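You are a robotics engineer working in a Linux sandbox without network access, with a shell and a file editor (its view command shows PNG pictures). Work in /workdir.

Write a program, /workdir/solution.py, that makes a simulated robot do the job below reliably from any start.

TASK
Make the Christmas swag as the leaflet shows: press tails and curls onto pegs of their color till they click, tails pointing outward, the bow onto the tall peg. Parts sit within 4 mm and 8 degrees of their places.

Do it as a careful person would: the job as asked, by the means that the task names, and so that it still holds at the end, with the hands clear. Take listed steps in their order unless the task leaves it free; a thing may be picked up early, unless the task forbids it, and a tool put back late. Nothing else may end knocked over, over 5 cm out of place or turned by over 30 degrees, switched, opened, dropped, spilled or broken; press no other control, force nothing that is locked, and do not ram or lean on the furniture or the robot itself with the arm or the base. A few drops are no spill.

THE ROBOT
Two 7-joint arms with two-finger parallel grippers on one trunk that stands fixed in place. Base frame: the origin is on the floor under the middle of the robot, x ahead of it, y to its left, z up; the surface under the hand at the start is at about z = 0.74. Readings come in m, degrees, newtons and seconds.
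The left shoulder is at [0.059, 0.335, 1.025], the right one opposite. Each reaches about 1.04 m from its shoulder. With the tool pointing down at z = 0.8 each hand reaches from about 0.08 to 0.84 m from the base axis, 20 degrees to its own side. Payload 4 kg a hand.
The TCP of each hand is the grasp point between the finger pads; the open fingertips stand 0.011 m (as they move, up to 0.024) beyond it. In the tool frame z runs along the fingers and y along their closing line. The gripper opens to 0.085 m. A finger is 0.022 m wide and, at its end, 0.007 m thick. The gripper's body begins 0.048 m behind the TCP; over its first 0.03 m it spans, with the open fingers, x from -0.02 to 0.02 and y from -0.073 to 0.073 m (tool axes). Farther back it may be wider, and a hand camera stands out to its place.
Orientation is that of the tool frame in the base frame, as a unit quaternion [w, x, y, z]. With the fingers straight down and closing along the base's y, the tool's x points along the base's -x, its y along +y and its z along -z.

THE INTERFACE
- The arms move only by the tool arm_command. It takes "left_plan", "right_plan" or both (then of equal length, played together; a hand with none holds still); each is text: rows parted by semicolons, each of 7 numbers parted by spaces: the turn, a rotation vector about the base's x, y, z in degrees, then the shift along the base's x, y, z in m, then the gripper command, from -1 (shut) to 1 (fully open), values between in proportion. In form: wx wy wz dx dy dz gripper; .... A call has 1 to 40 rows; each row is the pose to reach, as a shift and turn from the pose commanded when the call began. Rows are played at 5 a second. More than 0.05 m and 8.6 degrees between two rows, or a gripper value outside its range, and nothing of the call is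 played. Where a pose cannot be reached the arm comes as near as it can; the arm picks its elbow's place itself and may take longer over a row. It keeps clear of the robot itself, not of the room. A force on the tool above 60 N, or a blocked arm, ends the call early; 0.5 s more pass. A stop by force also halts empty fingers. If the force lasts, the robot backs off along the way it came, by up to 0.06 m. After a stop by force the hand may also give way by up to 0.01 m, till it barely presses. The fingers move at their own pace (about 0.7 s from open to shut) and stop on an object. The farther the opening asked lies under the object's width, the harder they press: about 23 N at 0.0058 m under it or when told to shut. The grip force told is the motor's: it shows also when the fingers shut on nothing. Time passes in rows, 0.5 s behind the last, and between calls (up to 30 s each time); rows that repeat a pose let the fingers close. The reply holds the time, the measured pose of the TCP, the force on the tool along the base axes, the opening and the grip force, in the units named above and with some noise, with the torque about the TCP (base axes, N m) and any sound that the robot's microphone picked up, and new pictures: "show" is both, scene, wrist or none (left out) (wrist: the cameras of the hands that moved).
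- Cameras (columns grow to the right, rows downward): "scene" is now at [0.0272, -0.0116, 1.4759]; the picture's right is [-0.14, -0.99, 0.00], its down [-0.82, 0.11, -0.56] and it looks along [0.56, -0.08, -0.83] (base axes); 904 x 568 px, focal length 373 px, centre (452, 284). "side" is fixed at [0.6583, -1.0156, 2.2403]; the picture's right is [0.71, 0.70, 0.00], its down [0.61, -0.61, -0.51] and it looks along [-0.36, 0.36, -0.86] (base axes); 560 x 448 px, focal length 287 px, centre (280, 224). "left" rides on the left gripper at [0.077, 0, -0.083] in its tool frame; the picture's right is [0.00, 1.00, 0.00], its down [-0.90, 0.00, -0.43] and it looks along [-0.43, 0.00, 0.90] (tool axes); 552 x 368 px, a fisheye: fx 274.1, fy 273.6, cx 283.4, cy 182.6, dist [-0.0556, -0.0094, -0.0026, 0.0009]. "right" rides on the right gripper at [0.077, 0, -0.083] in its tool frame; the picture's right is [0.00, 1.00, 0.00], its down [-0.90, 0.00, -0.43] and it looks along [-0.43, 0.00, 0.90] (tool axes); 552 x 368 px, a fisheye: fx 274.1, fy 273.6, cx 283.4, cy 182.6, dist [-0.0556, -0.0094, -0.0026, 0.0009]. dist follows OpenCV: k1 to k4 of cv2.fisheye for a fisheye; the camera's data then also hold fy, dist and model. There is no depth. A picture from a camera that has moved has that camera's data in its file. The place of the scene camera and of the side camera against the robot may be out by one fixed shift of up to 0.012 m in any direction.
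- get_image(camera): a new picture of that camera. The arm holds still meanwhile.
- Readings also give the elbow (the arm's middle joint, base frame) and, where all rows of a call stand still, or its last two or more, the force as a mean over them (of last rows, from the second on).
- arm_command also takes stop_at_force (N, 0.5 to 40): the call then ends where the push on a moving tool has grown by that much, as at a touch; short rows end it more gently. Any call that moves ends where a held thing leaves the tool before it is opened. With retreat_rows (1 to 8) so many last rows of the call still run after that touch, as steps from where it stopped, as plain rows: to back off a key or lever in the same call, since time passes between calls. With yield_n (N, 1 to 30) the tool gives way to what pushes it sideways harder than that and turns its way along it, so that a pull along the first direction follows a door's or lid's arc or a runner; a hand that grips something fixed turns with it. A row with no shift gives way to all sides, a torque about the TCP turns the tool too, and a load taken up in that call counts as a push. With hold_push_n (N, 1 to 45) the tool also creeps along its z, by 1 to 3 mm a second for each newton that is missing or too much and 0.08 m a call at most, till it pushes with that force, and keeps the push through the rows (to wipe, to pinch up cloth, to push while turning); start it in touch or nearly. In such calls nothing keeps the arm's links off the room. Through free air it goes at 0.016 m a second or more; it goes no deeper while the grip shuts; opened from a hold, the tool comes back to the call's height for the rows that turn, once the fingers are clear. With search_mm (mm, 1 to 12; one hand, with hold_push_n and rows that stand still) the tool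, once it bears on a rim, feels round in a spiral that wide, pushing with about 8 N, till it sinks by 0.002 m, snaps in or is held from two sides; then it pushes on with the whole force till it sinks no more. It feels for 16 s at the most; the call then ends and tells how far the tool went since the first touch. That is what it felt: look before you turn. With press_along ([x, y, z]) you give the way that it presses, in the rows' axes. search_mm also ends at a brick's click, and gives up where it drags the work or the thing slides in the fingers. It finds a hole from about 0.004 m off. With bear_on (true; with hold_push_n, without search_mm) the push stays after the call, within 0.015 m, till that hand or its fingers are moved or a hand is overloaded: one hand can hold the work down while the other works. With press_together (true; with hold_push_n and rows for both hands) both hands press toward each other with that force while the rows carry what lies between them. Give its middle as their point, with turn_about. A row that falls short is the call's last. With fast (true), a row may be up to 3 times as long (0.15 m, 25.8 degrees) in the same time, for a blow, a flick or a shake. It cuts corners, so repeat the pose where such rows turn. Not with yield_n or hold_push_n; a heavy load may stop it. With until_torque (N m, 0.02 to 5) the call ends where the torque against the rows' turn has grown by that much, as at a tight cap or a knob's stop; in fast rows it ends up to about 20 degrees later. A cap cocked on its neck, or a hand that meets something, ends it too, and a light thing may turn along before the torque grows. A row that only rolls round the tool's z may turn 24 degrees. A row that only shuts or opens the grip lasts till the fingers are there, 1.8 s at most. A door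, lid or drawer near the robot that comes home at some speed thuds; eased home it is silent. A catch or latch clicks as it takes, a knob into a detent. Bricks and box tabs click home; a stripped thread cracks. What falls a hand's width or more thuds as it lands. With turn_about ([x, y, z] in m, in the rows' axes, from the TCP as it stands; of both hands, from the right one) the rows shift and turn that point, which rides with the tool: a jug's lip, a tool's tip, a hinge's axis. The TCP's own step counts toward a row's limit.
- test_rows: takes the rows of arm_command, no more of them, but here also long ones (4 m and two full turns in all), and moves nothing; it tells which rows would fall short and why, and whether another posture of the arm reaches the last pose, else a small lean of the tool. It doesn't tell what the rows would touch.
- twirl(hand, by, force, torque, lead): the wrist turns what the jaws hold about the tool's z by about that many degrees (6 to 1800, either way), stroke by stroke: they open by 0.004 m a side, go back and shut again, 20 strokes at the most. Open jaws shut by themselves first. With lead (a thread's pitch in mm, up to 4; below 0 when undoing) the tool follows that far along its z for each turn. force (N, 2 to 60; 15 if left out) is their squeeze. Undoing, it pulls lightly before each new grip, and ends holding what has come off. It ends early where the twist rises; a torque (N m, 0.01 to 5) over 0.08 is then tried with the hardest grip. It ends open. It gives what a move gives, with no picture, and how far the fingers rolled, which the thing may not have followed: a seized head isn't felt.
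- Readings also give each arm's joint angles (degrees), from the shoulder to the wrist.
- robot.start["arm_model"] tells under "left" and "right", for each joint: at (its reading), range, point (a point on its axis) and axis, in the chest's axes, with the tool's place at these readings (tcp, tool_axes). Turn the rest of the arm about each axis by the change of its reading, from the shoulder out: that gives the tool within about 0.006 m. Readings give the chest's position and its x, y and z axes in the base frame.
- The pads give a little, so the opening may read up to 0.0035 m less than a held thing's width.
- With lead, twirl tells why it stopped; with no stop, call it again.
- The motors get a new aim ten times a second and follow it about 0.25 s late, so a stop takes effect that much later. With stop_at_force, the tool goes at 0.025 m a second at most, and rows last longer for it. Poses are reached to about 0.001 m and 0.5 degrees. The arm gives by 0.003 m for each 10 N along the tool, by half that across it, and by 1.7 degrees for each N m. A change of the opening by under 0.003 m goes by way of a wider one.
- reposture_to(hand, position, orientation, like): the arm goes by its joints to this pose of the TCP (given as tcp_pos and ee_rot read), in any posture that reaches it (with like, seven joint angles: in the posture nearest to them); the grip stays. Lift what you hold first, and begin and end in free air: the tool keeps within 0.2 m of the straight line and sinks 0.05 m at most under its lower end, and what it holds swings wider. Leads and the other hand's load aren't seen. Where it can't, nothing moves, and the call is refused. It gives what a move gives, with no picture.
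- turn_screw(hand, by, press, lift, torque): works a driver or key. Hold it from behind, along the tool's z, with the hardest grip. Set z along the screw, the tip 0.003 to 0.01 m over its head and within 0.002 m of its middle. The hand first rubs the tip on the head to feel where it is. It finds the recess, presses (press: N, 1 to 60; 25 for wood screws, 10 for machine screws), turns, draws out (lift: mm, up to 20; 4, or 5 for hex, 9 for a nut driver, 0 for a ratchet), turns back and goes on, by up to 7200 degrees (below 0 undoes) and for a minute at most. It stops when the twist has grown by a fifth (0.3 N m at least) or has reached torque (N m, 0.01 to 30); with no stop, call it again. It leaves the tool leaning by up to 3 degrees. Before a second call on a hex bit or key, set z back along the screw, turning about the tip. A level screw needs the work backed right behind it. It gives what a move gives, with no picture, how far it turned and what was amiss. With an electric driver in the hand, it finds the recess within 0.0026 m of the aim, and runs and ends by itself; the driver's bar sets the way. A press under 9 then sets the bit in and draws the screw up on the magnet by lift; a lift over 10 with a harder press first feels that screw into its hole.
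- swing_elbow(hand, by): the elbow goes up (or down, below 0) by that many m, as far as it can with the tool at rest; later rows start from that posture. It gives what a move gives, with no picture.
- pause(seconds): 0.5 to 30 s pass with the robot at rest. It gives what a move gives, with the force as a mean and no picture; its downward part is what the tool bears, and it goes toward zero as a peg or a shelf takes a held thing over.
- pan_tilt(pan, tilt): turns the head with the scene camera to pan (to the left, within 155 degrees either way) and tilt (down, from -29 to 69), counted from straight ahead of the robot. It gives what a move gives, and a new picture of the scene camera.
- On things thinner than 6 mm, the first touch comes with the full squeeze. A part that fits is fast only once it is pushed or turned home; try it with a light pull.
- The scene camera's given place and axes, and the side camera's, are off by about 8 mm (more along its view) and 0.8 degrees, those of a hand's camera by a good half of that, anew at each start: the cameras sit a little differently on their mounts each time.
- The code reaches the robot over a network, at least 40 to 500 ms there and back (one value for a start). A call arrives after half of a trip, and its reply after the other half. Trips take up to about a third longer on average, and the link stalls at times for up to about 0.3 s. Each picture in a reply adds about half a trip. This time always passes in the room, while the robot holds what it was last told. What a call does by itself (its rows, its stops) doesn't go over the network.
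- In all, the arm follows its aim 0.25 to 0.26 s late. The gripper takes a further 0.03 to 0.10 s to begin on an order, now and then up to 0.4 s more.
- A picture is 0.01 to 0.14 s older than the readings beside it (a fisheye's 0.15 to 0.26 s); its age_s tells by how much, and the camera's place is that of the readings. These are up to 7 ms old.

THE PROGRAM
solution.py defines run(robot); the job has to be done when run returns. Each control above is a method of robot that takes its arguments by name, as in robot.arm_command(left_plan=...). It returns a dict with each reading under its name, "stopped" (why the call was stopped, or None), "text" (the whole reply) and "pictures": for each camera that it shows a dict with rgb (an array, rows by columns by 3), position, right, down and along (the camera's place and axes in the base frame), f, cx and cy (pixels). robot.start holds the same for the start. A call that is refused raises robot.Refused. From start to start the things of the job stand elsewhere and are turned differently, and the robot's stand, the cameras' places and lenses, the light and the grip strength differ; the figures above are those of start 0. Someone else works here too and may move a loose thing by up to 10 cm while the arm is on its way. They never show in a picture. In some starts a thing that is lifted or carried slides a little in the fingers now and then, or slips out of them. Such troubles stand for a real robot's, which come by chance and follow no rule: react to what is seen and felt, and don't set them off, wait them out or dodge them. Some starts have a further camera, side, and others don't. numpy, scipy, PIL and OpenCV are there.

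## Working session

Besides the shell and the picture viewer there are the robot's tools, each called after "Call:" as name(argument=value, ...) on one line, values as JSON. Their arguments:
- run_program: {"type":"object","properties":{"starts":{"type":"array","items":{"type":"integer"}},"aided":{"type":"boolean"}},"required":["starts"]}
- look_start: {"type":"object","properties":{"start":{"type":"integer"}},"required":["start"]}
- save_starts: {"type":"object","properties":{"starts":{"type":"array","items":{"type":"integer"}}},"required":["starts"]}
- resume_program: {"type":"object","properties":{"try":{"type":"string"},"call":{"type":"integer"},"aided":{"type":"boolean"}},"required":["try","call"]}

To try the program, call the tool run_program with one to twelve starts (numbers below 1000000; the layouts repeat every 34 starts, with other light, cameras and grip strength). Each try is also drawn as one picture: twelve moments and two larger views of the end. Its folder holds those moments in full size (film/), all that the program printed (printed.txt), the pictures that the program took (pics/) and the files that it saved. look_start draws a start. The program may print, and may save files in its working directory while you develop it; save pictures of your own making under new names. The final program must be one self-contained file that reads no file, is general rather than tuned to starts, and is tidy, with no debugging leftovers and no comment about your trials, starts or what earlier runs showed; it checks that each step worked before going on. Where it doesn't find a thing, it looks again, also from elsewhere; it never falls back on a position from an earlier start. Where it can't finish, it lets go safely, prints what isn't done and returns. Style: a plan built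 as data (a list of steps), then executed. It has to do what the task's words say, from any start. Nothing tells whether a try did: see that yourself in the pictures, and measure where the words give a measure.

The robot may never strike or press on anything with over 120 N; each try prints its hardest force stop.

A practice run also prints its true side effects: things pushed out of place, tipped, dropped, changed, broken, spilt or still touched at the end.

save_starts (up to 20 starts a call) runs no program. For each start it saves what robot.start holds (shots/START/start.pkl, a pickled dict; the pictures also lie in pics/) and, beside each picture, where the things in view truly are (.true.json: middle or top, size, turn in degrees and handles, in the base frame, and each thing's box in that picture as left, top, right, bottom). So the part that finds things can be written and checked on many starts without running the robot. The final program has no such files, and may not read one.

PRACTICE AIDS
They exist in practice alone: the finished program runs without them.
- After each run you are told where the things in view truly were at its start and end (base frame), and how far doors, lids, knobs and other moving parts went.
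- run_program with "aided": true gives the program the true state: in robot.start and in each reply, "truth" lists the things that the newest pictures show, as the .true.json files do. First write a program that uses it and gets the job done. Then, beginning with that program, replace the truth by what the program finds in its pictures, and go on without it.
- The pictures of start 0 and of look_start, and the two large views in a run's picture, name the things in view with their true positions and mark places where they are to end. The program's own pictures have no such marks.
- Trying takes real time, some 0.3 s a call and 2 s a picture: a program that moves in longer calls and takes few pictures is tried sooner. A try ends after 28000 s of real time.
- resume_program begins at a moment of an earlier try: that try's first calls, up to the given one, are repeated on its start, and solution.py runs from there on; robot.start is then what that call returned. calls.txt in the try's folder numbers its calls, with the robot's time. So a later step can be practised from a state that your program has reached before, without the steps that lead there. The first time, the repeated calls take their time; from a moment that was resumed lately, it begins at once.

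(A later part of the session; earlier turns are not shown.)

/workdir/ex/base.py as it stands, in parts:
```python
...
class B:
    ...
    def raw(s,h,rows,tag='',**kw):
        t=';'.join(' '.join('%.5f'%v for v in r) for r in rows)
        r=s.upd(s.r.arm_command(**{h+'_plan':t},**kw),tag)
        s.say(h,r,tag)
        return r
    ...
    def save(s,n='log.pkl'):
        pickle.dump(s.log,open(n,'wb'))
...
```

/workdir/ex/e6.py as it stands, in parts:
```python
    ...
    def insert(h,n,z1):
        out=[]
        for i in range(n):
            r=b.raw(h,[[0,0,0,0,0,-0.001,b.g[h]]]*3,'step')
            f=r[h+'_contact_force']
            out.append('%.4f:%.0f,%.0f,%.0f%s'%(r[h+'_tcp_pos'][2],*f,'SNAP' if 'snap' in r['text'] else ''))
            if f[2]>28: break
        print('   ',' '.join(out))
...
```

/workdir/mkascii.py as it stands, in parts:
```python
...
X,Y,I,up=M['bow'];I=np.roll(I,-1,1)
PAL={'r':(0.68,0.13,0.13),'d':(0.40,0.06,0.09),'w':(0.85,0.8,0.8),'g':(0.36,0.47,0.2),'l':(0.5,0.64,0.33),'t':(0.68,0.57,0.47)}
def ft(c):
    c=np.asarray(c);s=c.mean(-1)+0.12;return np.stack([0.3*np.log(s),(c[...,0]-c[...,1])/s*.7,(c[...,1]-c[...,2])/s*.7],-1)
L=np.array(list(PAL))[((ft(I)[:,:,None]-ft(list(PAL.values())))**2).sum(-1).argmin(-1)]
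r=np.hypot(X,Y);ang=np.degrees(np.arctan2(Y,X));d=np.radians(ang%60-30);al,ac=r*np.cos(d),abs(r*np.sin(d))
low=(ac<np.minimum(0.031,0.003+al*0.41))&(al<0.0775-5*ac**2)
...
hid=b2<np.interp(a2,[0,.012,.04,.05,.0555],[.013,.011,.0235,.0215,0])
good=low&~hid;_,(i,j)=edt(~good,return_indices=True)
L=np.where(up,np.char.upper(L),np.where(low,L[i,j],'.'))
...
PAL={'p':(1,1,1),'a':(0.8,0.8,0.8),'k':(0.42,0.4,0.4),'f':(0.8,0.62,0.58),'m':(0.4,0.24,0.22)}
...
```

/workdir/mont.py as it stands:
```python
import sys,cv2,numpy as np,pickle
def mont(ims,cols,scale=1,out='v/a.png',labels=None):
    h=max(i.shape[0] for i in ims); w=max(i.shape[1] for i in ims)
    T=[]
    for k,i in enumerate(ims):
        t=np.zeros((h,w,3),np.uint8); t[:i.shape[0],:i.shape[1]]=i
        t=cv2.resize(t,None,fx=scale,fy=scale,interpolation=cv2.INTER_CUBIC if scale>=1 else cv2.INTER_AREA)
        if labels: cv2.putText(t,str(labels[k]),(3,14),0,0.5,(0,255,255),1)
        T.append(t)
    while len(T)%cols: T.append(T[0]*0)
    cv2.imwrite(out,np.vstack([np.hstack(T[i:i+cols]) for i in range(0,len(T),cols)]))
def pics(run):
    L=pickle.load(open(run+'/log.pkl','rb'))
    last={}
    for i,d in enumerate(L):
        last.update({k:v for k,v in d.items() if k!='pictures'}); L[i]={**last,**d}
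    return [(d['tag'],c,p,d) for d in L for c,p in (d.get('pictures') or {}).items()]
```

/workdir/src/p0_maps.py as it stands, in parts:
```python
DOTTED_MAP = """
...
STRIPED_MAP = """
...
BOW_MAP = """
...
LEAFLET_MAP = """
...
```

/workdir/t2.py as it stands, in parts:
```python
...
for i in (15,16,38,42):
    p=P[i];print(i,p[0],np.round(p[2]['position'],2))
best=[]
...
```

```bash
cd /workdir && python - <<'E'
s=open('mkascii.py').read()
s=s.replace("""L=np.array(list(PAL))[((ft(I)[:,:,None]-ft(list(PAL.values())))**2).sum(-1).argmin(-1)]
r=np.hypot""","""D=((ft(I)[:,:,None]-ft(list(PAL.values())))**2).sum(-1)
sec=(np.degrees(np.arctan2(Y,X))%360//60).astype(int)
top=(abs(X)<0.011)&(abs(Y)<0.015)
reg=np.where(top,8,np.where(up,np.where(abs(X)>abs(Y),6,7),sec))
for n,al in enumerate(('td','rw','rl','td','rw','gr','wlr','dw','rw')):
    for q,c in enumerate(PAL):
        if c not in al: D[reg==n,q]=9
L=np.array(list(PAL))[D.argmin(-1)]
r=np.hypot""")
s=s.replace("good=low&~hid;_,(i,j)=edt(~good,return_indices=True)","""good=low&(edt(~hid)>4);i,j=np.indices(X.shape)
for n in range(6):
    _,(ii,jj)=edt(~(good&(sec==n)),return_indices=True);i[sec==n]=ii[sec==n];j[sec==n]=jj[sec==n]""")
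open('mkascii.py','w').write(s)
E
python mkascii.py | tail -6
cat > src/p1_shapes.py <<'E'
# Heights over the table, in m.
TABLE_Z = 0.74
TABLE_SIZE = np.array([0.70, 1.39])
WALL_GAP = 0.02
DISC_Z = 0.008
PIN_LENGTH = 0.011
TALL_SEAT_Z = 0.036
LEAFLET_LEAN = 29.0

# Pegs in the frame's own axes (mm; x runs to the tip), with the heading that the leaflet
# gives the part on each (degrees).
PEGS = {
    "green": [(-170, 123.3, 80), (-170, -123.3, -80), (105, 58.6, 80), (105, -58.6, -80)],
    "white": [(-220, 0, 180), (-47, 94.4, 80), (-47, -94.4, -80), (220, 0, 0)],
    "tan": [(-55, 0, 0), (20, 0, 0), (95, 0, 0), (162, 0, 0)],
    "red": [(-85, 76, 0), (-85, -76, 0), (-15, 61, 0), (-15, -61, 0), (55, 56, 0), (55, -56, 0)],
    "tall": [(-160, 0, 0)],
}

# Colours, as shares of the table's white.
PALETTE = {
    "r": (0.64, 0.16, 0.16), "d": (0.43, 0.09, 0.10), "w": (0.86, 0.81, 0.83),
    "g": (0.43, 0.49, 0.27), "l": (0.54, 0.66, 0.34), "t": (0.70, 0.58, 0.49),
    "_": (1.0, 1.0, 1.0), "a": (0.80, 0.80, 0.80), "k": (0.42, 0.40, 0.40),
    "f": (0.78, 0.58, 0.55), "m": (0.40, 0.24, 0.22),
}
PLASTIC = (0.13, 0.23, 0.16)
PEG_COLOURS = {"green": (0.45, 0.75, 0.22), "white": (1.0, 1.0, 1.0), "tan": (0.85, 0.65, 0.35),
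               "red": (0.95, 0.18, 0.15), "tall": PLASTIC}


# ---------------------------------------------------------------- poses (4 x 4 matrices)

def shift(x=0.0, y=0.0, z=0.0):
    pose = np.eye(4)
    pose[:3, 3] = x, y, z
    return pose


def turn(x=0.0, y=0.0, z=0.0):
    """The turn by a rotation vector given in degrees."""
    pose = np.eye(4)
    pose[:3, :3] = cv2.Rodrigues(np.radians([x, y, z]))[0]
    return pose


def carry(pose, points):
    return np.asarray(points) @ pose[:3, :3].T + pose[:3, 3]


def rotation_vector(pose):
    return Rotation.from_matrix(pose[:3, :3]).as_rotvec(degrees=True)


def heading(pose):
    return np.degrees(np.arctan2(pose[1, 0], pose[0, 0]))


def tilt(pose):
    return np.degrees(np.arccos(np.clip(pose[2, 2], -1, 1)))


def apart(one, other):
    return np.linalg.norm(one[:2, 3] - other[:2, 3])


def wrapped(angle, period=360):
    return (angle + period / 2) % period - period / 2


# ---------------------------------------------------------------- what the things look like

GRAIN = 0.0008


def span(low, high, step=GRAIN):
    return np.linspace(low, high, max(2, int(np.ceil(abs(high - low) / step)) + 1))


def grid(*axes):
    return np.stack(np.meshgrid(*axes, indexing="ij"), -1).reshape(-1, len(axes))


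def lathe(profile, step=GRAIN):
    """Points on the surface of revolution through the (radius, height) pairs of profile."""
    rings = []
    for start, end in zip(profile, profile[1:]):
        for radius, z in np.linspace(start, end, len(span(0, np.hypot(*np.subtract(end, start)), step))):
            angle = span(0, 2 * np.pi, step / max(radius, step))[:-1]
            rings.append(np.c_[radius * np.cos(angle), radius * np.sin(angle), np.full(len(angle), z)])
    return np.concatenate(rings)


def painted(points, colour):
    return np.c_[points, np.broadcast_to(colour, points.shape)]


def letters(text):
    return np.array([list(row) for row in text.split()])


def sheet(cells, pitch, step=GRAIN):
    """Turn a letter map into flat points about its middle, with their colours."""
    filled = cells != "."
    nearest = ndimage.distance_transform_edt(~filled, return_distances=False, return_indices=True)
    colours = np.array([[PALETTE[c.lower()] for c in row] for row in cells[tuple(nearest)]])
    middle = (np.array(cells.shape) - 1) / 2
    places = grid(*(span(-0.5, size - 0.5, step / pitch) for size in cells.shape))
    places = places[ndimage.map_coordinates(filled * 1.0, places.T, order=1, mode="grid-constant") > 0.45]
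    colour = [ndimage.map_coordinates(colours[..., c], places.T, order=1, mode="nearest") for c in range(3)]
    return (places - middle) * pitch, np.transpose(colour)


def tail_look(text):
    flat, colour = sheet(letters(text), 0.0025)
    flat[:, 0] += 0.0475
    arch = np.interp(np.hypot(*flat.T), [0.012, 0.035, 0.05, 0.065, 0.08, 0.1],
                     [0.028, 0.031, 0.029, 0.023, 0.014, 0.003])
    return np.concatenate([
        np.c_[flat, arch, colour],
        painted(lathe([(0, 0), (0.008, 0), (0.008, 0.02)]), PLASTIC),
        painted(lathe([(0.0085, 0.02), (0.0085, 0.032), (0, 0.032)]), (0.18, 0.36, 0.2)),
        painted(lathe([(0.0068, 0.033), (0.0068, 0.034), (0, 0.034)]), (0.77, 0.22, 0.24))])


def curl_look(mesh, high_rim, low_rim):
    pieces = [painted(lathe([(0, 0), (0.013, 0), (0.013, 0.003), (0.006, 0.003), (0.006, 0.014)]), PLASTIC)]
    for x, y, radius, top, rim in ((0.0140, 0.0160, 0.0150, 0.074, high_rim),
                                   (-0.0110, -0.0095, 0.0165, 0.074, high_rim),
                                   (-0.0100, 0.0150, 0.0140, 0.066, low_rim),
                                   (0.0150, -0.0110, 0.0145, 0.066, low_rim)):
        wall = lathe([(0.003, 0.012), (0.72 * radius, 0.55 * top), (radius - 0.0005, top - 0.002)])
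        edge = lathe([(radius, top - 0.002), (radius, top), (radius - 0.003, top)])
        for points, colour in ((wall, mesh), (edge, rim)):
            points[:, :2] += np.outer((points[:, 2] - 0.008) / (top - 0.008), (x, y))
            pieces.append(painted(points, colour))
    return np.concatenate(pieces)


def bow_look():
    """Capitals in the bow's map are the upper loops; the lower ones run on beneath them."""
    cells = letters(BOW_MAP)
    upper = np.char.isupper(cells)
    beneath = ndimage.distance_transform_edt(~np.char.islower(cells), return_distances=False, return_indices=True)
    flat, colour = sheet(np.where(upper, cells[tuple(beneath)], cells), 0.003)
    lower = np.c_[flat, np.interp(np.hypot(*flat.T), [0, 0.055, 0.07, 0.08], [0.03, 0.042, 0.039, 0.03]), colour]
    flat, colour = sheet(np.where(upper, cells, "."), 0.003)
    z = np.interp(np.hypot(*flat.T), [0.015, 0.04, 0.055], [0.06, 0.073, 0.066])
    knot = (abs(flat[:, 0]) < 0.011) & (abs(flat[:, 1]) < 0.015)
    z[knot] = 0.076 + 0.013 * np.sqrt(1 - (flat[knot, 0] / 0.0115) ** 2)
    return np.concatenate([lower, np.c_[flat, z, colour]])


def leaflet_look():
    """The printed face; the origin is the middle of its lower edge."""
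    flat, colour = sheet(letters(LEAFLET_MAP), 0.01, 0.002)
    face = np.c_[np.zeros(len(flat)), -flat[:, 1], 0.15 - flat[:, 0]]
    return np.c_[carry(turn(y=LEAFLET_LEAN), face), colour]


def frame_outline(step):
    flat = grid(span(-0.236, 0.243, step), span(-0.152, 0.152, step))
    return flat[abs(flat[:, 1]) < np.interp(flat[:, 0], [-0.236, 0.243], [0.152, 0.034])]


def frame_look():
    flat = frame_outline(0.002)
    pieces = [painted(np.c_[flat, np.full(len(flat), 0.002)], PALETTE["f"])]
    for colour, places in PEGS.items():
        for x, y, _ in places:
            for profile, paint in (([(0.013, DISC_Z), (0.011, DISC_Z)], PLASTIC),
                                   ([(0.01, DISC_Z), (0, DISC_Z)], PEG_COLOURS[colour])):
                pieces.append(painted(lathe(profile) + (x / 1000, y / 1000, 0), paint))
    return np.concatenate(pieces)


# ---------------------------------------------------------------- the room that things take up

def drums(*sizes):
    """Points on upright drums, each given as (x, y, radius, bottom, top)."""
    return np.concatenate([lathe([(0, low), (radius, low), (radius, top), (0, top)], 0.002) + (x, y, 0)
                           for x, y, radius, low, top in sizes])


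def leaflet_bulk():
    flat = grid(span(-0.004, 0.19, 0.0015), span(-0.212, 0.212, 0.0015))
    return np.c_[flat, np.clip((flat[:, 0] + 0.004) / np.tan(np.radians(LEAFLET_LEAN)), 0, 0.265)]


def frame_bulk():
    flat = frame_outline(0.0015)
    pegs = [(x / 1000, y / 1000, 0.006, 0, (TALL_SEAT_Z if colour == "tall" else DISC_Z) + PIN_LENGTH)
            for colour, places in PEGS.items() for x, y, _ in places]
    return np.concatenate([np.c_[flat, np.full(len(flat), DISC_Z)], drums((-0.24, 0, 0.02, 0, DISC_Z), *pegs)])


TAIL_BULK = drums((0, 0, 0.009, 0, 0.034),
                  *[(x, side * y, radius, low, top) for side in (1, -1) for x, y, radius, low, top in
                    ((0.022, 0.009, 0.01, 0.015, 0.032), (0.04, 0.02, 0.018, 0.015, 0.032),
                     (0.058, 0.04, 0.019, 0.004, 0.026), (0.074, 0.018, 0.017, 0.002, 0.023))])
CURL_BULK = drums((0, 0, 0.013, 0, 0.02), (0, 0, 0.026, 0.02, 0.078))
BOW_BULK = drums((0, 0, 0.016, 0, 0.093), (0, 0, 0.077, 0.008, 0.048), (0, 0, 0.055, 0.048, 0.074))
E
cat > src/p2_vision.py <<'E'
# ---------------------------------------------------------------- pictures

def hand_boxes(opening):
    """The hand as boxes in tool axes: (x from, x to, y from, y to, z from, z to)."""
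    pad, tip = opening / 2, 0.024 - 0.013 * (opening / 0.085) ** 2
    finger = [(0.011, pad, pad + 0.007, tip - 0.018, tip),
              (0.011, pad, pad + 0.011, tip - 0.031, tip - 0.018),
              (0.014, pad, pad + 0.016, tip - 0.040, tip - 0.031),
              (0.018, max(pad - 0.004, 0.004), pad + 0.024, tip - 0.050, tip - 0.040),
              (0.020, pad / 2, pad + 0.032, tip - 0.065, tip - 0.050),
              (0.020, 0, max(pad + 0.032, 0.06), -0.09, tip - 0.065)]
    boxes = [(-x, x, side * y0, side * y1, z0, z1) for x, y0, y1, z0, z1 in finger for side in (1, -1)]
    return boxes + [(-0.034, 0.034, -0.04, 0.04, -0.095, -0.07)]


WRIST_BOXES = [(0.055, 0.1, -0.016, 0.016, -0.125, -0.078), (-0.06, 0.06, -0.03, 0.03, -0.145, -0.105),
               (0.03, 0.072, -0.047, 0.047, -0.185, -0.14), (-0.042, 0.042, -0.042, 0.042, -0.36, -0.09)]


def box_points(box, step):
    axes = [span(box[k], box[k + 1], step) for k in (0, 2, 4)]
    return np.concatenate([grid(*(a[[0, -1]] if k == face else a for k, a in enumerate(axes)))
                           for face in range(3)])


def features(rgb):
    """Brightness and two colour contrasts, all zero on the bare table."""
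    level = np.maximum(rgb.mean(-1), 0) + 0.12
    return np.stack([0.35 * np.log(level / 1.12), 0.7 * (rgb[..., 0] - rgb[..., 1]) / level,
                     0.7 * (rgb[..., 1] - rgb[..., 2]) / level], -1)


class View:
    """One picture with its camera; for a hand's camera also the tool's pose and opening."""

    def __init__(self, picture, tool=None, opening=None):
        self.given = np.eye(4)
        self.given[:3] = np.transpose([picture[key] for key in ("right", "down", "along", "position")])
        self.pose = self.given
        self.focal = np.array([picture["f"], picture.get("fy", picture["f"])])
        self.centre = np.array([picture["cx"], picture["cy"]])
        self.lens = picture["dist"] if picture.get("model") == "fisheye" else None
        self.tool, self.opening = tool, opening
        self.raw = np.float32(picture["rgb"])
        self.blurred = {}

    @property
    def eye(self):
        return self.pose[:3, 3]

    def mounted(self, mount, table):
        """Apply the correction of the camera's mount, mask the hand and balance on the table's white."""
        self.pose = self.given @ mount
        clear = np.ones(self.raw.shape[:2], np.uint8)
        if self.tool is not None:
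            rows, columns = np.indices(clear.shape)
            clear[np.hypot(columns - self.centre[0], rows - self.centre[1]) > 0.95 * self.focal[0]] = 0
            for box in hand_boxes(self.opening):
                outline = self.project(carry(self.tool, box_points(box, 0.01)))
                cv2.fillConvexPoly(clear, cv2.convexHull(np.int32(np.round(outline))), 0)
        self.clear = np.float32(cv2.erode(clear, np.ones((5, 5), np.uint8)))
        top = grid(span(*table[:, 0], 0.006), span(*table[:, 1], 0.006), [TABLE_Z])
        pixels = self.project(top)
        colours = self.lookup(self.raw, pixels[self.seen(pixels)])
        if len(colours) < 100:
            colours = self.raw.reshape(-1, 3)
        paleness = colours.min(1)
        self.rgb = self.raw / np.float32(np.median(colours[paleness >= np.percentile(paleness, 70)], 0) + 1)
        self.blurred = {}
        return self

    def bent(self, angle):
        k, square = self.lens, angle * angle
        return 1 + square * (k[0] + square * (k[1] + square * (k[2] + square * k[3])))

    def project(self, points):
        local = (points - self.eye) @ self.pose[:3, :3]
        if self.lens is None:
            scale = 1 / np.maximum(local[..., 2], 1e-3)
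        else:
            radius = np.hypot(local[..., 0], local[..., 1]) + 1e-9
            angle = np.minimum(np.arctan2(radius, local[..., 2]), 1.4)
            scale = angle * self.bent(angle) / radius
        return local[..., :2] * scale[..., None] * self.focal + self.centre

    def rays(self, pixels):
        flat = (pixels - self.centre) / self.focal
        reach = np.hypot(flat[..., 0], flat[..., 1]) + 1e-9
        angle = np.arctan(reach)
        if self.lens is not None:
            for _ in range(8):
                angle = reach / self.bent(np.minimum(angle, 1.4))
        local = np.concatenate([flat * (np.sin(angle) / reach)[..., None], np.cos(angle)[..., None]], -1)
        return local @ self.pose[:3, :3].T

    @staticmethod
    def lookup(image, pixels):
        flat = np.float32(pixels).reshape(-1, 2)
        padded = np.resize(flat, (len(flat) // 512 + 1, 512, 2))
        values = cv2.remap(image, padded, None, cv2.INTER_LINEAR)
        return values.reshape(-1, *image.shape[2:])[:len(flat)].reshape(*pixels.shape[:-1], *image.shape[2:])

    def seen(self, pixels):
        return self.lookup(self.clear, pixels) > 0.99

    def slant(self, points):
        """How far from straight down the camera looks at these points, in degrees."""
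        away = points - self.eye
        return np.degrees(np.arctan2(np.hypot(away[..., 0], away[..., 1]), -away[..., 2]))

    def feature_image(self, blur):
        """The picture's features after a blur (in pixels) that takes nothing from the hand."""
        blur = max(0.5, round(blur * 2) / 2)
        if blur not in self.blurred:
            share = cv2.GaussianBlur(self.clear, (0, 0), blur)[..., None] + 1e-3
            self.blurred[blur] = features(cv2.GaussianBlur(self.rgb * self.clear[..., None], (0, 0), blur) / share)
        return self.blurred[blur]


# ---------------------------------------------------------------- matching looks to pictures

class Template:
    """How a thing at a pose should appear in one view, kept as points that ride with the thing."""

    def __init__(self, look, pose, view, blur, margin=None, grain=GRAIN):
        points = carry(pose, look[:, :3])
        depth = np.linalg.norm(points - view.eye, axis=1)
        pixels_per_m = view.focal[0] / np.median(depth)
        cell = max(1.0, 1.4 * grain * pixels_per_m, 0.6 * blur * pixels_per_m)
        self.view, self.blur = view, blur * pixels_per_m
        margin = (0.002 + 2 * blur if margin is None else margin) * pixels_per_m / cell
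        pixels = view.project(points).clip(-100, np.add(view.raw.shape[1::-1], 100))
        corner = pixels.min(0) - (margin + 3) * cell
        cells = np.int32(np.round((pixels - corner) / cell))
        order = np.argsort(-depth)
        front = np.full(tuple(cells.max(0) + int(margin) + 4), -1)
        front[tuple(cells[order].T)] = order
        gap, nearest = ndimage.distance_transform_edt(front < 0, return_indices=True)
        front = front[tuple(nearest)]
        colour = np.where(ndimage.binary_closing(gap == 0)[..., None], look[front, 3:], 1.0)
        colour = cv2.GaussianBlur(np.float32(colour), (0, 0), np.hypot(self.blur, 0.7) / cell)
        kept = np.argwhere(gap <= margin)
        kept = kept[::1 + len(kept) // 3000]
        rays = view.rays(kept * cell + corner)
        self.points = carry(np.linalg.inv(pose), view.eye + rays * depth[front[tuple(kept.T)], None])
        self.expected = features(colour[tuple(kept.T)])

    def observed(self, points):
        pixels = self.view.project(points)
        return self.view.lookup(self.view.feature_image(self.blur), pixels), self.view.seen(pixels)

    def scores(self, poses):
        """How well picture and template agree at each pose (1 at best), and the share that is in sight."""
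        points = self.points @ np.transpose(poses[:, :3, :3], (0, 2, 1)) + poses[:, None, :3, 3]
        found, seen = self.observed(points)
        weight = seen[..., None] / (seen.sum(1)[:, None, None] + 1e-6)
        found_mean, own_mean = (weight * found).sum(1), (weight * self.expected).sum(1)
        found, own = found - found_mean[:, None], self.expected - own_mean[:, None]
        spread = (weight * (found ** 2 + own ** 2)).sum((1, 2)) + 0.5 * ((found_mean - own_mean) ** 2).sum(1)
        return 2 * (weight * found * own).sum((1, 2)) / (spread + 1e-6), seen.mean(1)

    def misfit(self, pose, used):
        found = self.observed(carry(pose, self.points[used]))[0]
        found, own = found - found.mean(0), self.expected[used] - self.expected[used].mean(0)
        return found / (found.std() + 1e-6) - own / (own.std() + 1e-6)


def on_table(pose):
    """The ways in which a thing can move on the table: x and y in mm, the turn in degrees."""
    place = shift(*pose[:3, 3])
    return lambda v: shift(v[0] / 1000, v[1] / 1000) @ place @ turn(z=v[2]) @ np.linalg.inv(place) @ pose


def align(templates, moved, freedoms, rounds=8):
    """The values for which the pose moved(values) makes the templates fit their pictures best."""
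    values = np.zeros(freedoms)
    for _ in range(rounds):
        pose = moved(values)
        used = [(t, t.observed(carry(pose, t.points))[1]) for t in templates]
        used = [(t, seen) for t, seen in used if seen.sum() > 30]
        if not used:
            break

        def misfit(change):
            trial = moved(values + change)
            return np.concatenate([t.misfit(trial, seen) for t, seen in used])

        error = misfit(0)
        weight = np.repeat(1 / np.sqrt(1 + (error ** 2).sum(1) / 2), 3)
        slopes = np.transpose([(misfit(0.5 * e) - misfit(-0.5 * e)).ravel() * weight for e in np.eye(freedoms)])
        step = -np.linalg.solve(slopes.T @ slopes + 0.05 * np.eye(freedoms), slopes.T @ (error.ravel() * weight))
        values = values + np.clip(1.3 * step, -5, 5)
        if abs(step).max() < 0.05:
            break
    return values


def settle(look, pose, views, blurs, grain=GRAIN):
    """Refine a thing's place on the table, coarse to fine. Returns pose, score and the share in sight."""
    for blur in blurs:
        templates = [Template(look, pose, view, blur, grain=grain) for view in views]
        moved = on_table(pose)
        pose = moved(align(templates, moved, 3))
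    scores, shares = np.transpose([np.ravel(t.scores(pose[None])) for t in templates])
    return pose, scores @ shares / (shares.sum() + 1e-6), shares.max()


class Finder:
    """Searches a top view made from a picture for one look, at all places and headings."""

    def __init__(self, look, rest, cell=0.004, size=128, headings=range(0, 360, 10)):
        self.rest, self.cell, self.size, self.headings = rest, cell, size, list(headings)
        points = carry(rest, look[:, :3])
        order = np.argsort(points[:, 2])
        fine = 3
        spectra = []
        for angle in self.headings:
            cells = np.int32(np.round(carry(turn(z=angle), points[order])[:, :2] / cell * fine + 1))
            colour = np.ones((size * fine, size * fine, 3), np.float32)
            colour[tuple((cells + size // 2 * fine).T)] = look[order, 3:]
            colour = cv2.resize(colour, (size, size), interpolation=cv2.INTER_AREA)
            window = ndimage.binary_dilation(colour.min(2) < 0.95, iterations=2)[..., None]
            own = features(cv2.GaussianBlur(colour, (0, 0), 0.8)) * window
            spectra.append(fft.rfft2(np.fft.ifftshift(np.float32(np.dstack([own, window])), (0, 1)), axes=(0, 1)))
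        self.spectra, self.energy = np.conj(spectra), (own ** 2).sum()
        self.height = TABLE_Z + np.median(points[:, 2])

    def candidates(self, view, middle, table, least):
        """Poses at which the match peaks above least, best first."""
        offsets = (np.arange(self.size) - self.size // 2) * self.cell
        places = grid(middle[0] + offsets, middle[1] + offsets, [self.height]).reshape(self.size, self.size, 3)
        pixels = view.project(places)
        beyond = view.eye + (places - view.eye) * (TABLE_Z - view.eye[2]) / (self.height - view.eye[2])
        seen = view.seen(pixels)
        inside = seen & ((beyond[..., :2] > table[0]) & (beyond[..., :2] < table[1])).all(-1)
        found = view.lookup(view.feature_image(0.9 * self.cell * view.focal[0] / (view.eye[2] - self.height)), pixels)
        light = ndimage.grey_closing(np.where(inside, found[..., 0], -0.3), size=int(0.1 / self.cell))
        found[..., 0] -= np.maximum(ndimage.uniform_filter(light, 9), -0.25)
        found *= np.where(inside | seen & (np.hypot(found[..., 1], found[..., 2]) > 0.12), 1, 0)[..., None]
        spectrum = fft.rfft2(np.float32(np.dstack([found, (found ** 2).sum(-1)])), axes=(0, 1)) * self.spectra
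        score = 2 * fft.irfft2(spectrum[..., :3].sum(-1)) / (fft.irfft2(spectrum[..., 3]) + self.energy)
        best = score.max(0)
        peaks = np.argwhere((best == ndimage.maximum_filter(best, 9)) & (best > least))
        return [shift(*places[i, j, :2], TABLE_Z) @ turn(z=self.headings[score[:, i, j].argmax()]) @ self.rest
                for i, j in sorted(peaks, key=lambda peak: -best[tuple(peak)])]
E
cat > src/head.py <<'E'
import itertools
from dataclasses import dataclass
from functools import lru_cache

import cv2
import numpy as np
from scipy import fft, ndimage
from scipy.optimize import least_squares
from scipy.spatial.transform import Rotation

E
cat > t3.py <<'E'
import time,pickle,sys
for f in('head','p0_maps','p1_shapes','p2_vision'): exec(open(f'src/{f}.py').read())
from mont import *
C=pickle.load(open('cal8.pkl','rb'));Q=pickle.load(open('cal10.pkl','rb'));C[1,'left'],C[1,'right']=Q['left'],Q['right']
TAB=np.array([[0.18,-0.71],[0.88,0.68]])
def mk(p,s=1):
    h=p[1];d=p[3];q=d[h+'_ee_rot'];T=shift(*d[h+'_tcp_pos']);T[:3,:3]=Rotation.from_quat([*q[1:],q[0]]).as_matrix()
    m=C[s,h];return View(p[2],T,d[h+'_grip_width']).mounted(shift(*m[:3])@turn(*np.degrees(m[3:6])),TAB)
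LOOKS={'dotted':tail_look(DOTTED_MAP),'striped':tail_look(STRIPED_MAP),'jute':curl_look((0.38,0.26,0.22),(0.66,0.55,0.45),(0.6,0.5,0.41)),'red':curl_look((0.38,0.2,0.18),(0.58,0.13,0.12),(0.4,0.38,0.22)),'bow':bow_look()}
def truepose(t):
    T=shift(*t['centre'][:2],t['foot_top_z'][0])@turn(z=t['yaw'])
    return T@shift(-0.0425) if 'tails' in t['name'] else T
def show(v,items,box=None):
    im=np.clip(v.rgb*200,0,255).astype(np.uint8);syn=np.full_like(im,200)
    for look,T in items:
        P=carry(T,look[:,:3]);o=np.argsort(-np.linalg.norm(P-v.eye,axis=1));uv=np.round(v.project(P[o])).astype(int)
        ok=(uv>=0).all(1)&(uv<im.shape[1::-1]).all(1);syn[uv[ok,1],uv[ok,0]]=np.clip(look[o][ok,3:]*200,0,255)
    e=cv2.morphologyEx(v.clear,cv2.MORPH_GRADIENT,np.ones((2,2)))>0;im[e]=(0,255,255)
    return im[...,::-1],syn[...,::-1]
if __name__=='__main__':
    print({k:len(v) for k,v in LOOKS.items()})
    P=pics('runs/010_start1');P9=pics('runs/009_start1');ims=[]
    for p in (P[14],P[41]):
        v=mk(p);it=[(LOOKS[[k for k in LOOKS if k in t['name']][0]],truepose(t)) for t in P[0][3]['truth'][1:]]+[(LOOKS['bow'],shift(0.7228,-0.3725,0.74)@turn(z=-57.5)),(frame_look(),shift(0.483,0.039,0.74)@turn(z=-88.3)),(leaflet_look(),shift(0.68,0.06,0.74)@turn(z=2.5))]
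        ims+=show(v,it)
    ims.insert(2,show(mk(P9[15]),[])[0]);ims.append(show(mk(P9[30]),[])[0])
    mont(ims,3,1.1)
E
python t3.py
```

```text
r [0.61 0.14 0.13]
d [0.49 0.08 0.1 ]
w [0.8  0.74 0.73]
g [0.44 0.46 0.3 ]
l [0.57 0.65 0.37]
t [0.69 0.56 0.48]
{'dotted': 13045, 'striped': 13091, 'jute': 30273, 'red': 30273, 'bow': 36258}
```

View /workdir/v/a.png

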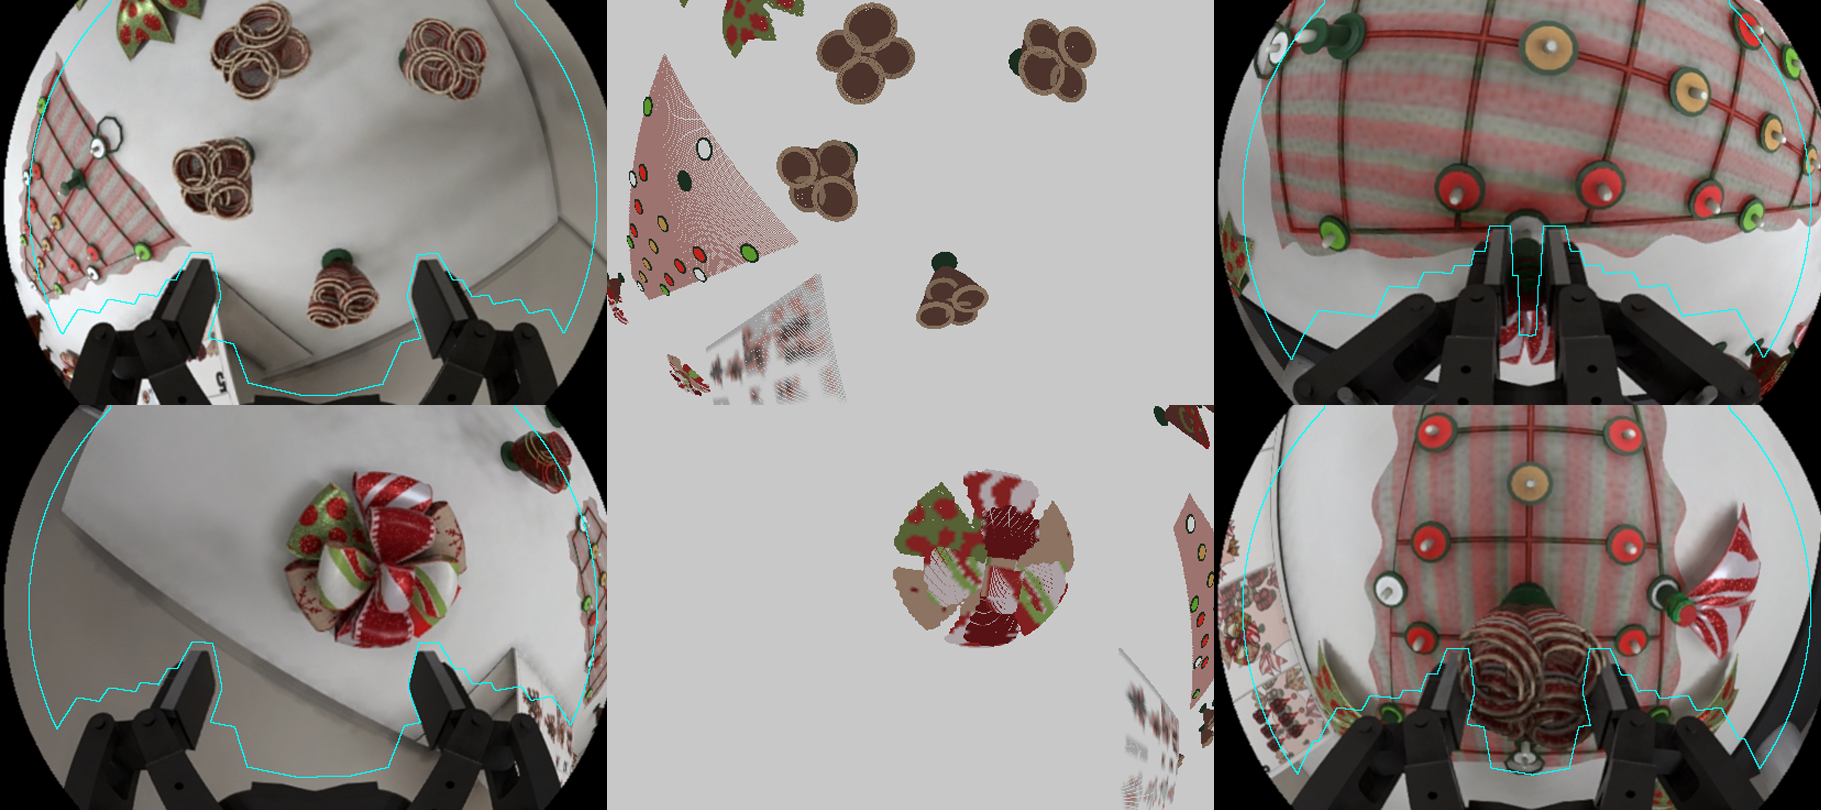

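```bash
cd /workdir && python - <<'E'
s=open('src/p2_vision.py').read()
s=s.replace("""              (0.018, max(pad - 0.004, 0.004), pad + 0.024, tip - 0.050, tip - 0.040),
              (0.020, pad / 2, pad + 0.032, tip - 0.065, tip - 0.050),
              (0.020, 0, max(pad + 0.032, 0.06), -0.09, tip - 0.065)]""","""              (0.014, pad, pad + 0.024, tip - 0.050, tip - 0.040),
              (0.019, 0.6 * pad + 0.0035, pad + 0.032, -0.05, tip - 0.050),
              (0.020, 0, max(pad + 0.032, 0.06), -0.09, -0.05)]""")
s=s.replace("(-0.034, 0.034, -0.04, 0.04, -0.095, -0.07)","(-0.034, 0.034, -0.04, 0.04, -0.095, -0.075)")
open('src/p2_vision.py','w').write(s)
E
cat > t4.py <<'E'
from t3 import *
import t3
FI={k:Finder(l,np.eye(4)) for k,l in LOOKS.items()}
rows=[]
t0=time.time();n=0
for s,run in((1,'010_start1'),(5,'008_start5'),(13,'008_start13')):
    P=pics('runs/'+run);T=P[0][3]['truth'][1:];fr=P[0][3]['truth'][0]
    tab={1:TAB,5:np.array([[0.18,-0.72],[0.88,0.72]]),13:np.array([[0.18,-0.72],[0.88,0.72]])}[s]
    for ip,p in list(enumerate(P))[1::2]:
        v=mk(p,s);n+=1
        for k in LOOKS:
            for c in FI[k].candidates(v,v.eye,tab,0.4):
                if v.slant(c[:3,3]+(0,0,0.04))>42: continue
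                pose,sc,sh=settle(LOOKS[k],c,[v],(0.004,))
                if k in('jute','red') and sc>0.4:
                    pose=max((pose@turn(z=a) for a in range(0,360,15)),key=lambda q:Template(LOOKS[k],q,v,0.002).scores(q[None])[0][0])
                if sc>0.4: pose,sc,sh=settle(LOOKS[k],pose,[v],(0.002,0.0012))
                t=min(T,key=lambda t:apart(truepose(t),pose));tp=truepose(t);d=apart(tp,pose)
                ok=k in t['name'] and d<0.015
                e=(np.linalg.inv(tp)@pose)
                rows.append((s,ip,k,ok,round(sc,2),round(sh,2),round(v.slant(pose[:3,3]+(0,0,0.04))),*(e[:2,3]*1000).round(1),round(heading(e),1),*pose[:2,3].round(3),t['name'][:3],round(d,3)))
print((time.time()-t0)/n,'s per picture')
pickle.dump(rows,open('rows.pkl','wb'))
for k in LOOKS:
    R=[r for r in rows if r[2]==k and r[3]]
    if R:
        A=np.array([r[4:10] for r in R]);A[:,5]=wrapped(A[:,5],90)
        print(k,len(R),'score',np.percentile(A[:,0],[0,10,50]),'mean',A[:,3:].mean(0).round(1),'sd',A[:,3:].std(0).round(1),'max',abs(A[:,3:]).max(0).round(1),'wrongquarter',sum(abs(r[9])>45 for r in R))
    print('   other:',' '.join('%d/%d:%.2f,%.1f(%.2f,%.2f %s %.2f)'%(r[0],r[1],r[4],r[5],r[10],r[11],r[12],r[13]) for r in sorted(rows,key=lambda r:-r[4]) if r[2]==k and not r[3] and r[4]>0.55)[:1100])
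E
python t4.py
```

```text
7.823676018004722 s per picture
dotted 8 score [0.79  0.853 0.905] mean [-0.1 -0.2  0. ] sd [0.3 0.6 0.3] max [0.6 1.3 0.6] wrongquarter 0
   other: 
striped 20 score [0.36  0.897 0.92 ] mean [ 0.6 -0.1  1.9] sd [0.8 0.7 7.9] max [ 1.8  1.3 36.2] wrongquarter 1
   other: 
jute 20 score [0.62  0.638 0.695] mean [-0.6  0.7 -0.8] sd [2.9 2.9 6.3] max [ 7.1  6.5 16.2] wrongquarter 12
   other: 1/35:0.65,0.5(0.26,-0.26 red 0.01) 1/43:0.60,0.6(0.56,-0.45 red 0.20) 1/37:0.56,0.7(0.26,-0.25 red 0.01)
red 14 score [0.58  0.64  0.705] mean [ 0.4 -0.8 -1.1] sd [2.2 3.2 5.6] max [ 5.4  6.5 11.9] wrongquarter 6
   other: 1/35:0.74,1.0(0.55,-0.45 red 0.19) 1/35:0.74,0.6(0.53,-0.33 red 0.12) 1/37:0.73,0.9(0.53,-0.33 red 0.12) 1/39:0.69,1.0(0.54,-0.32 red 0.12) 13/23:0.69,1.0(0.64,-0.37 red 0.13) 13/23:0.68,1.0(0.78,-0.56 red 0.18) 5/23:0.67,1.0(0.80,-0.62 red 0.21) 1/43:0.66,0.5(0.55,-0.45 red 0.20) 5/23:0.66,1.0(0.81,-0.34 red 0.24) 1/11:0.63,0.5(0.52,0.47 jut 0.01)
   other: 13/23:0.89,1.0(0.78,-0.38 red 0.24) 5/23:0.86,1.0(0.77,-0.49 red 0.15) 1/45:0.84,1.0(0.72,-0.37 red 0.31) 1/39:0.80,1.0(0.72,-0.37 red 0.31) 1/41:0.80,1.0(0.72,-0.37 red 0.31) 1/43:0.80,1.0(0.72,-0.37 red 0.31)
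```

```bash
cd /workdir && cat > fitcurl.py <<'E'
from t3 import *
import sys
data=[]
for s,run in((1,'010_start1'),(1,'008_start1'),(5,'008_start5'),(13,'008_start13')):
    P=pics('runs/'+run);T=P[0][3]['truth'][1:]
    for p in P[1:]:
        if p[0] not in('jute','red'):continue
        v=mk(p,s)
        for t in T:
            if p[0] in t['name']:
                tp=truepose(t);c=tp[:3,3]+(0,0,0.05)
                sh=v.seen(v.project(c+grid([-.035,0,.035],[-.035,0,.035],[0]))).mean()
                if v.slant(c)<45 and sh==1: data.append((p[0],v,tp,v.slant(c),(s,run,t['centre'][0])))
P9=pics('runs/009_start1')
print(len(data),[int(d[3]) for d in data])
def look(q,kind,g=0.0013):
    col=q[20:].reshape(2,4,3)[int(kind=='red')]*0.03+[[(0.38,0.26,0.22),(0.38,0.26,0.22),(0.55,0.45,0.37),(0.5,0.42,0.34)],[(0.38,0.18,0.16),(0.38,0.2,0.18),(0.5,0.15,0.14),(0.38,0.33,0.22)]][int(kind=='red')]
    pieces=[painted(lathe([(0,0),(0.013,0),(0.013,0.003),(0.006,0.003),(0.006,0.014)],g),PLASTIC)]
    for i,b in enumerate(((14,16,15,74),(-11,-9.5,16.5,74),(-10,15,14,66),(15,-11,14.5,66))):
        x,y,r,top=(np.array(b)+q[4*i:4*i+4])/1000
        belly=0.72+q[16]*0.04;lean=1+q[17]*0.2;band=0.004+q[18]*0.001;drop=0.004+q[19]*0.001
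        for pts,c in((lathe([(0.003,0.012),(belly*r,0.55*top),(r-0.0005,top-drop)],g),col[i//2]),(lathe([(r-0.0003,top-drop),(r,top),(r-band,top)],g),col[2+i//2])):
            u=np.array((x,y))/(top-0.008);h=pts[:,2]-0.008
            pts[:,2]-=lean*pts[:,:2]@u;pts[:,:2]+=np.outer(h,u);pieces.append(painted(pts,c))
    return np.concatenate(pieces)
def score(q,D):
    L={k:look(q,k) for k in('jute','red')}
    return np.mean([Template(L[k],T,v,0.0015,grain=0.0013).scores(T[None])[0][0] for k,v,T,_,_ in D])
if __name__=='__main__':
    D=data[::2]
    q=np.zeros(44);best=score(q,D);print(best,len(D));t0=time.time()
    for step in(2,1.5,1,1,0.5):
        for i in range(44):
            for sg in(1,-1):
                moved=False
                while True:
                    q2=q.copy();q2[i]+=sg*step;s=score(q2,D)
                    if s>best+1e-5 and 0.004+q2[18]*0.001<0.013 and q2[19]>-3.5:q,best,moved=q2,s,True
                    else:break
                if moved:break
        print(step,round(best,4),int(time.time()-t0),q.tolist(),flush=True);np.save('curlq.npy',q)
E
timeout 560 python fitcurl.py
```

```text
53 [26, 37, 25, 42, 23, 25, 27, 1, 40, 22, 40, 23, 13, 23, 14, 40, 36, 25, 37, 21, 24, 25, 0, 22, 23, 13, 1, 44, 28, 0, 33, 0, 0, 29, 0, 1, 0, 27, 0, 28, 0, 1, 1, 26, 1, 1, 2, 35, 1, 0, 2, 40, 1]
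0.7007751102354014 27
2 0.7507 31 [0.0, 0.0, 0.0, 2.0, -2.0, -2.0, 0.0, 0.0, -4.0, 0.0, 2.0, 0.0, 2.0, -2.0, 0.0, 2.0, 6.0, 0.0, 0.0, 0.0, 0.0, 0.0, 0.0, 0.0, 0.0, 0.0, 0.0, 0.0, 0.0, 0.0, 0.0, 0.0, -2.0, 0.0, 0.0, -2.0, 0.0, 0.0, -2.0, 0.0, 0.0, 0.0, 0.0, 2.0]
1.5 0.7678 61 [0.0, -1.5, 0.0, 5.0, -0.5, -2.0, 0.0, 1.5, -2.5, 0.0, 2.0, 3.0, 2.0, -2.0, 0.0, 2.0, 7.5, 0.0, 0.0, 0.0, 0.0, 0.0, 0.0, 0.0, 0.0, 0.0, 0.0, 0.0, 0.0, 0.0, 0.0, 0.0, -2.0, 0.0, 0.0, -2.0, 0.0, 0.0, -2.0, 0.0, 0.0, 0.0, 1.5, 2.0]
1 0.776 93 [-1.0, -2.5, 0.0, 6.0, -0.5, -2.0, 0.0, 1.5, -2.5, -1.0, 2.0, 3.0, 1.0, -2.0, 0.0, 3.0, 7.5, 0.0, 0.0, 0.0, 0.0, 0.0, 0.0, 0.0, 0.0, 0.0, 0.0, 0.0, 0.0, 1.0, 0.0, 1.0, -2.0, 0.0, 0.0, -2.0, 0.0, 0.0, -2.0, 1.0, 0.0, 1.0, 1.5, 2.0]
1 0.7771 121 [-1.0, -2.5, 0.0, 6.0, -0.5, -2.0, 0.0, 1.5, -1.5, -1.0, 2.0, 3.0, 1.0, -2.0, 0.0, 2.0, 7.5, 0.0, 1.0, 0.0, 0.0, 0.0, 0.0, 0.0, 0.0, 0.0, 0.0, 0.0, 0.0, 1.0, 0.0, 1.0, -2.0, 0.0, 0.0, -2.0, 0.0, 0.0, -1.0, 1.0, 0.0, 1.0, 1.5, 2.0]
0.5 0.7833 153 [-1.5, -2.5, 0.5, 5.5, -0.5, -2.0, 0.0, 1.5, -1.5, -1.0, 2.0, 3.5, 1.0, -2.0, 0.5, 2.0, 7.5, -0.5, 1.0, 0.0, 0.0, 0.0, 0.5, 0.0, 0.0, 0.5, 0.5, 0.0, 0.5, 1.0, 0.5, 1.0, -2.5, 0.0, 0.0, -1.5, 0.5, 0.0, -1.0, 1.0, 0.5, 0.5, 1.5, 2.5]
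```

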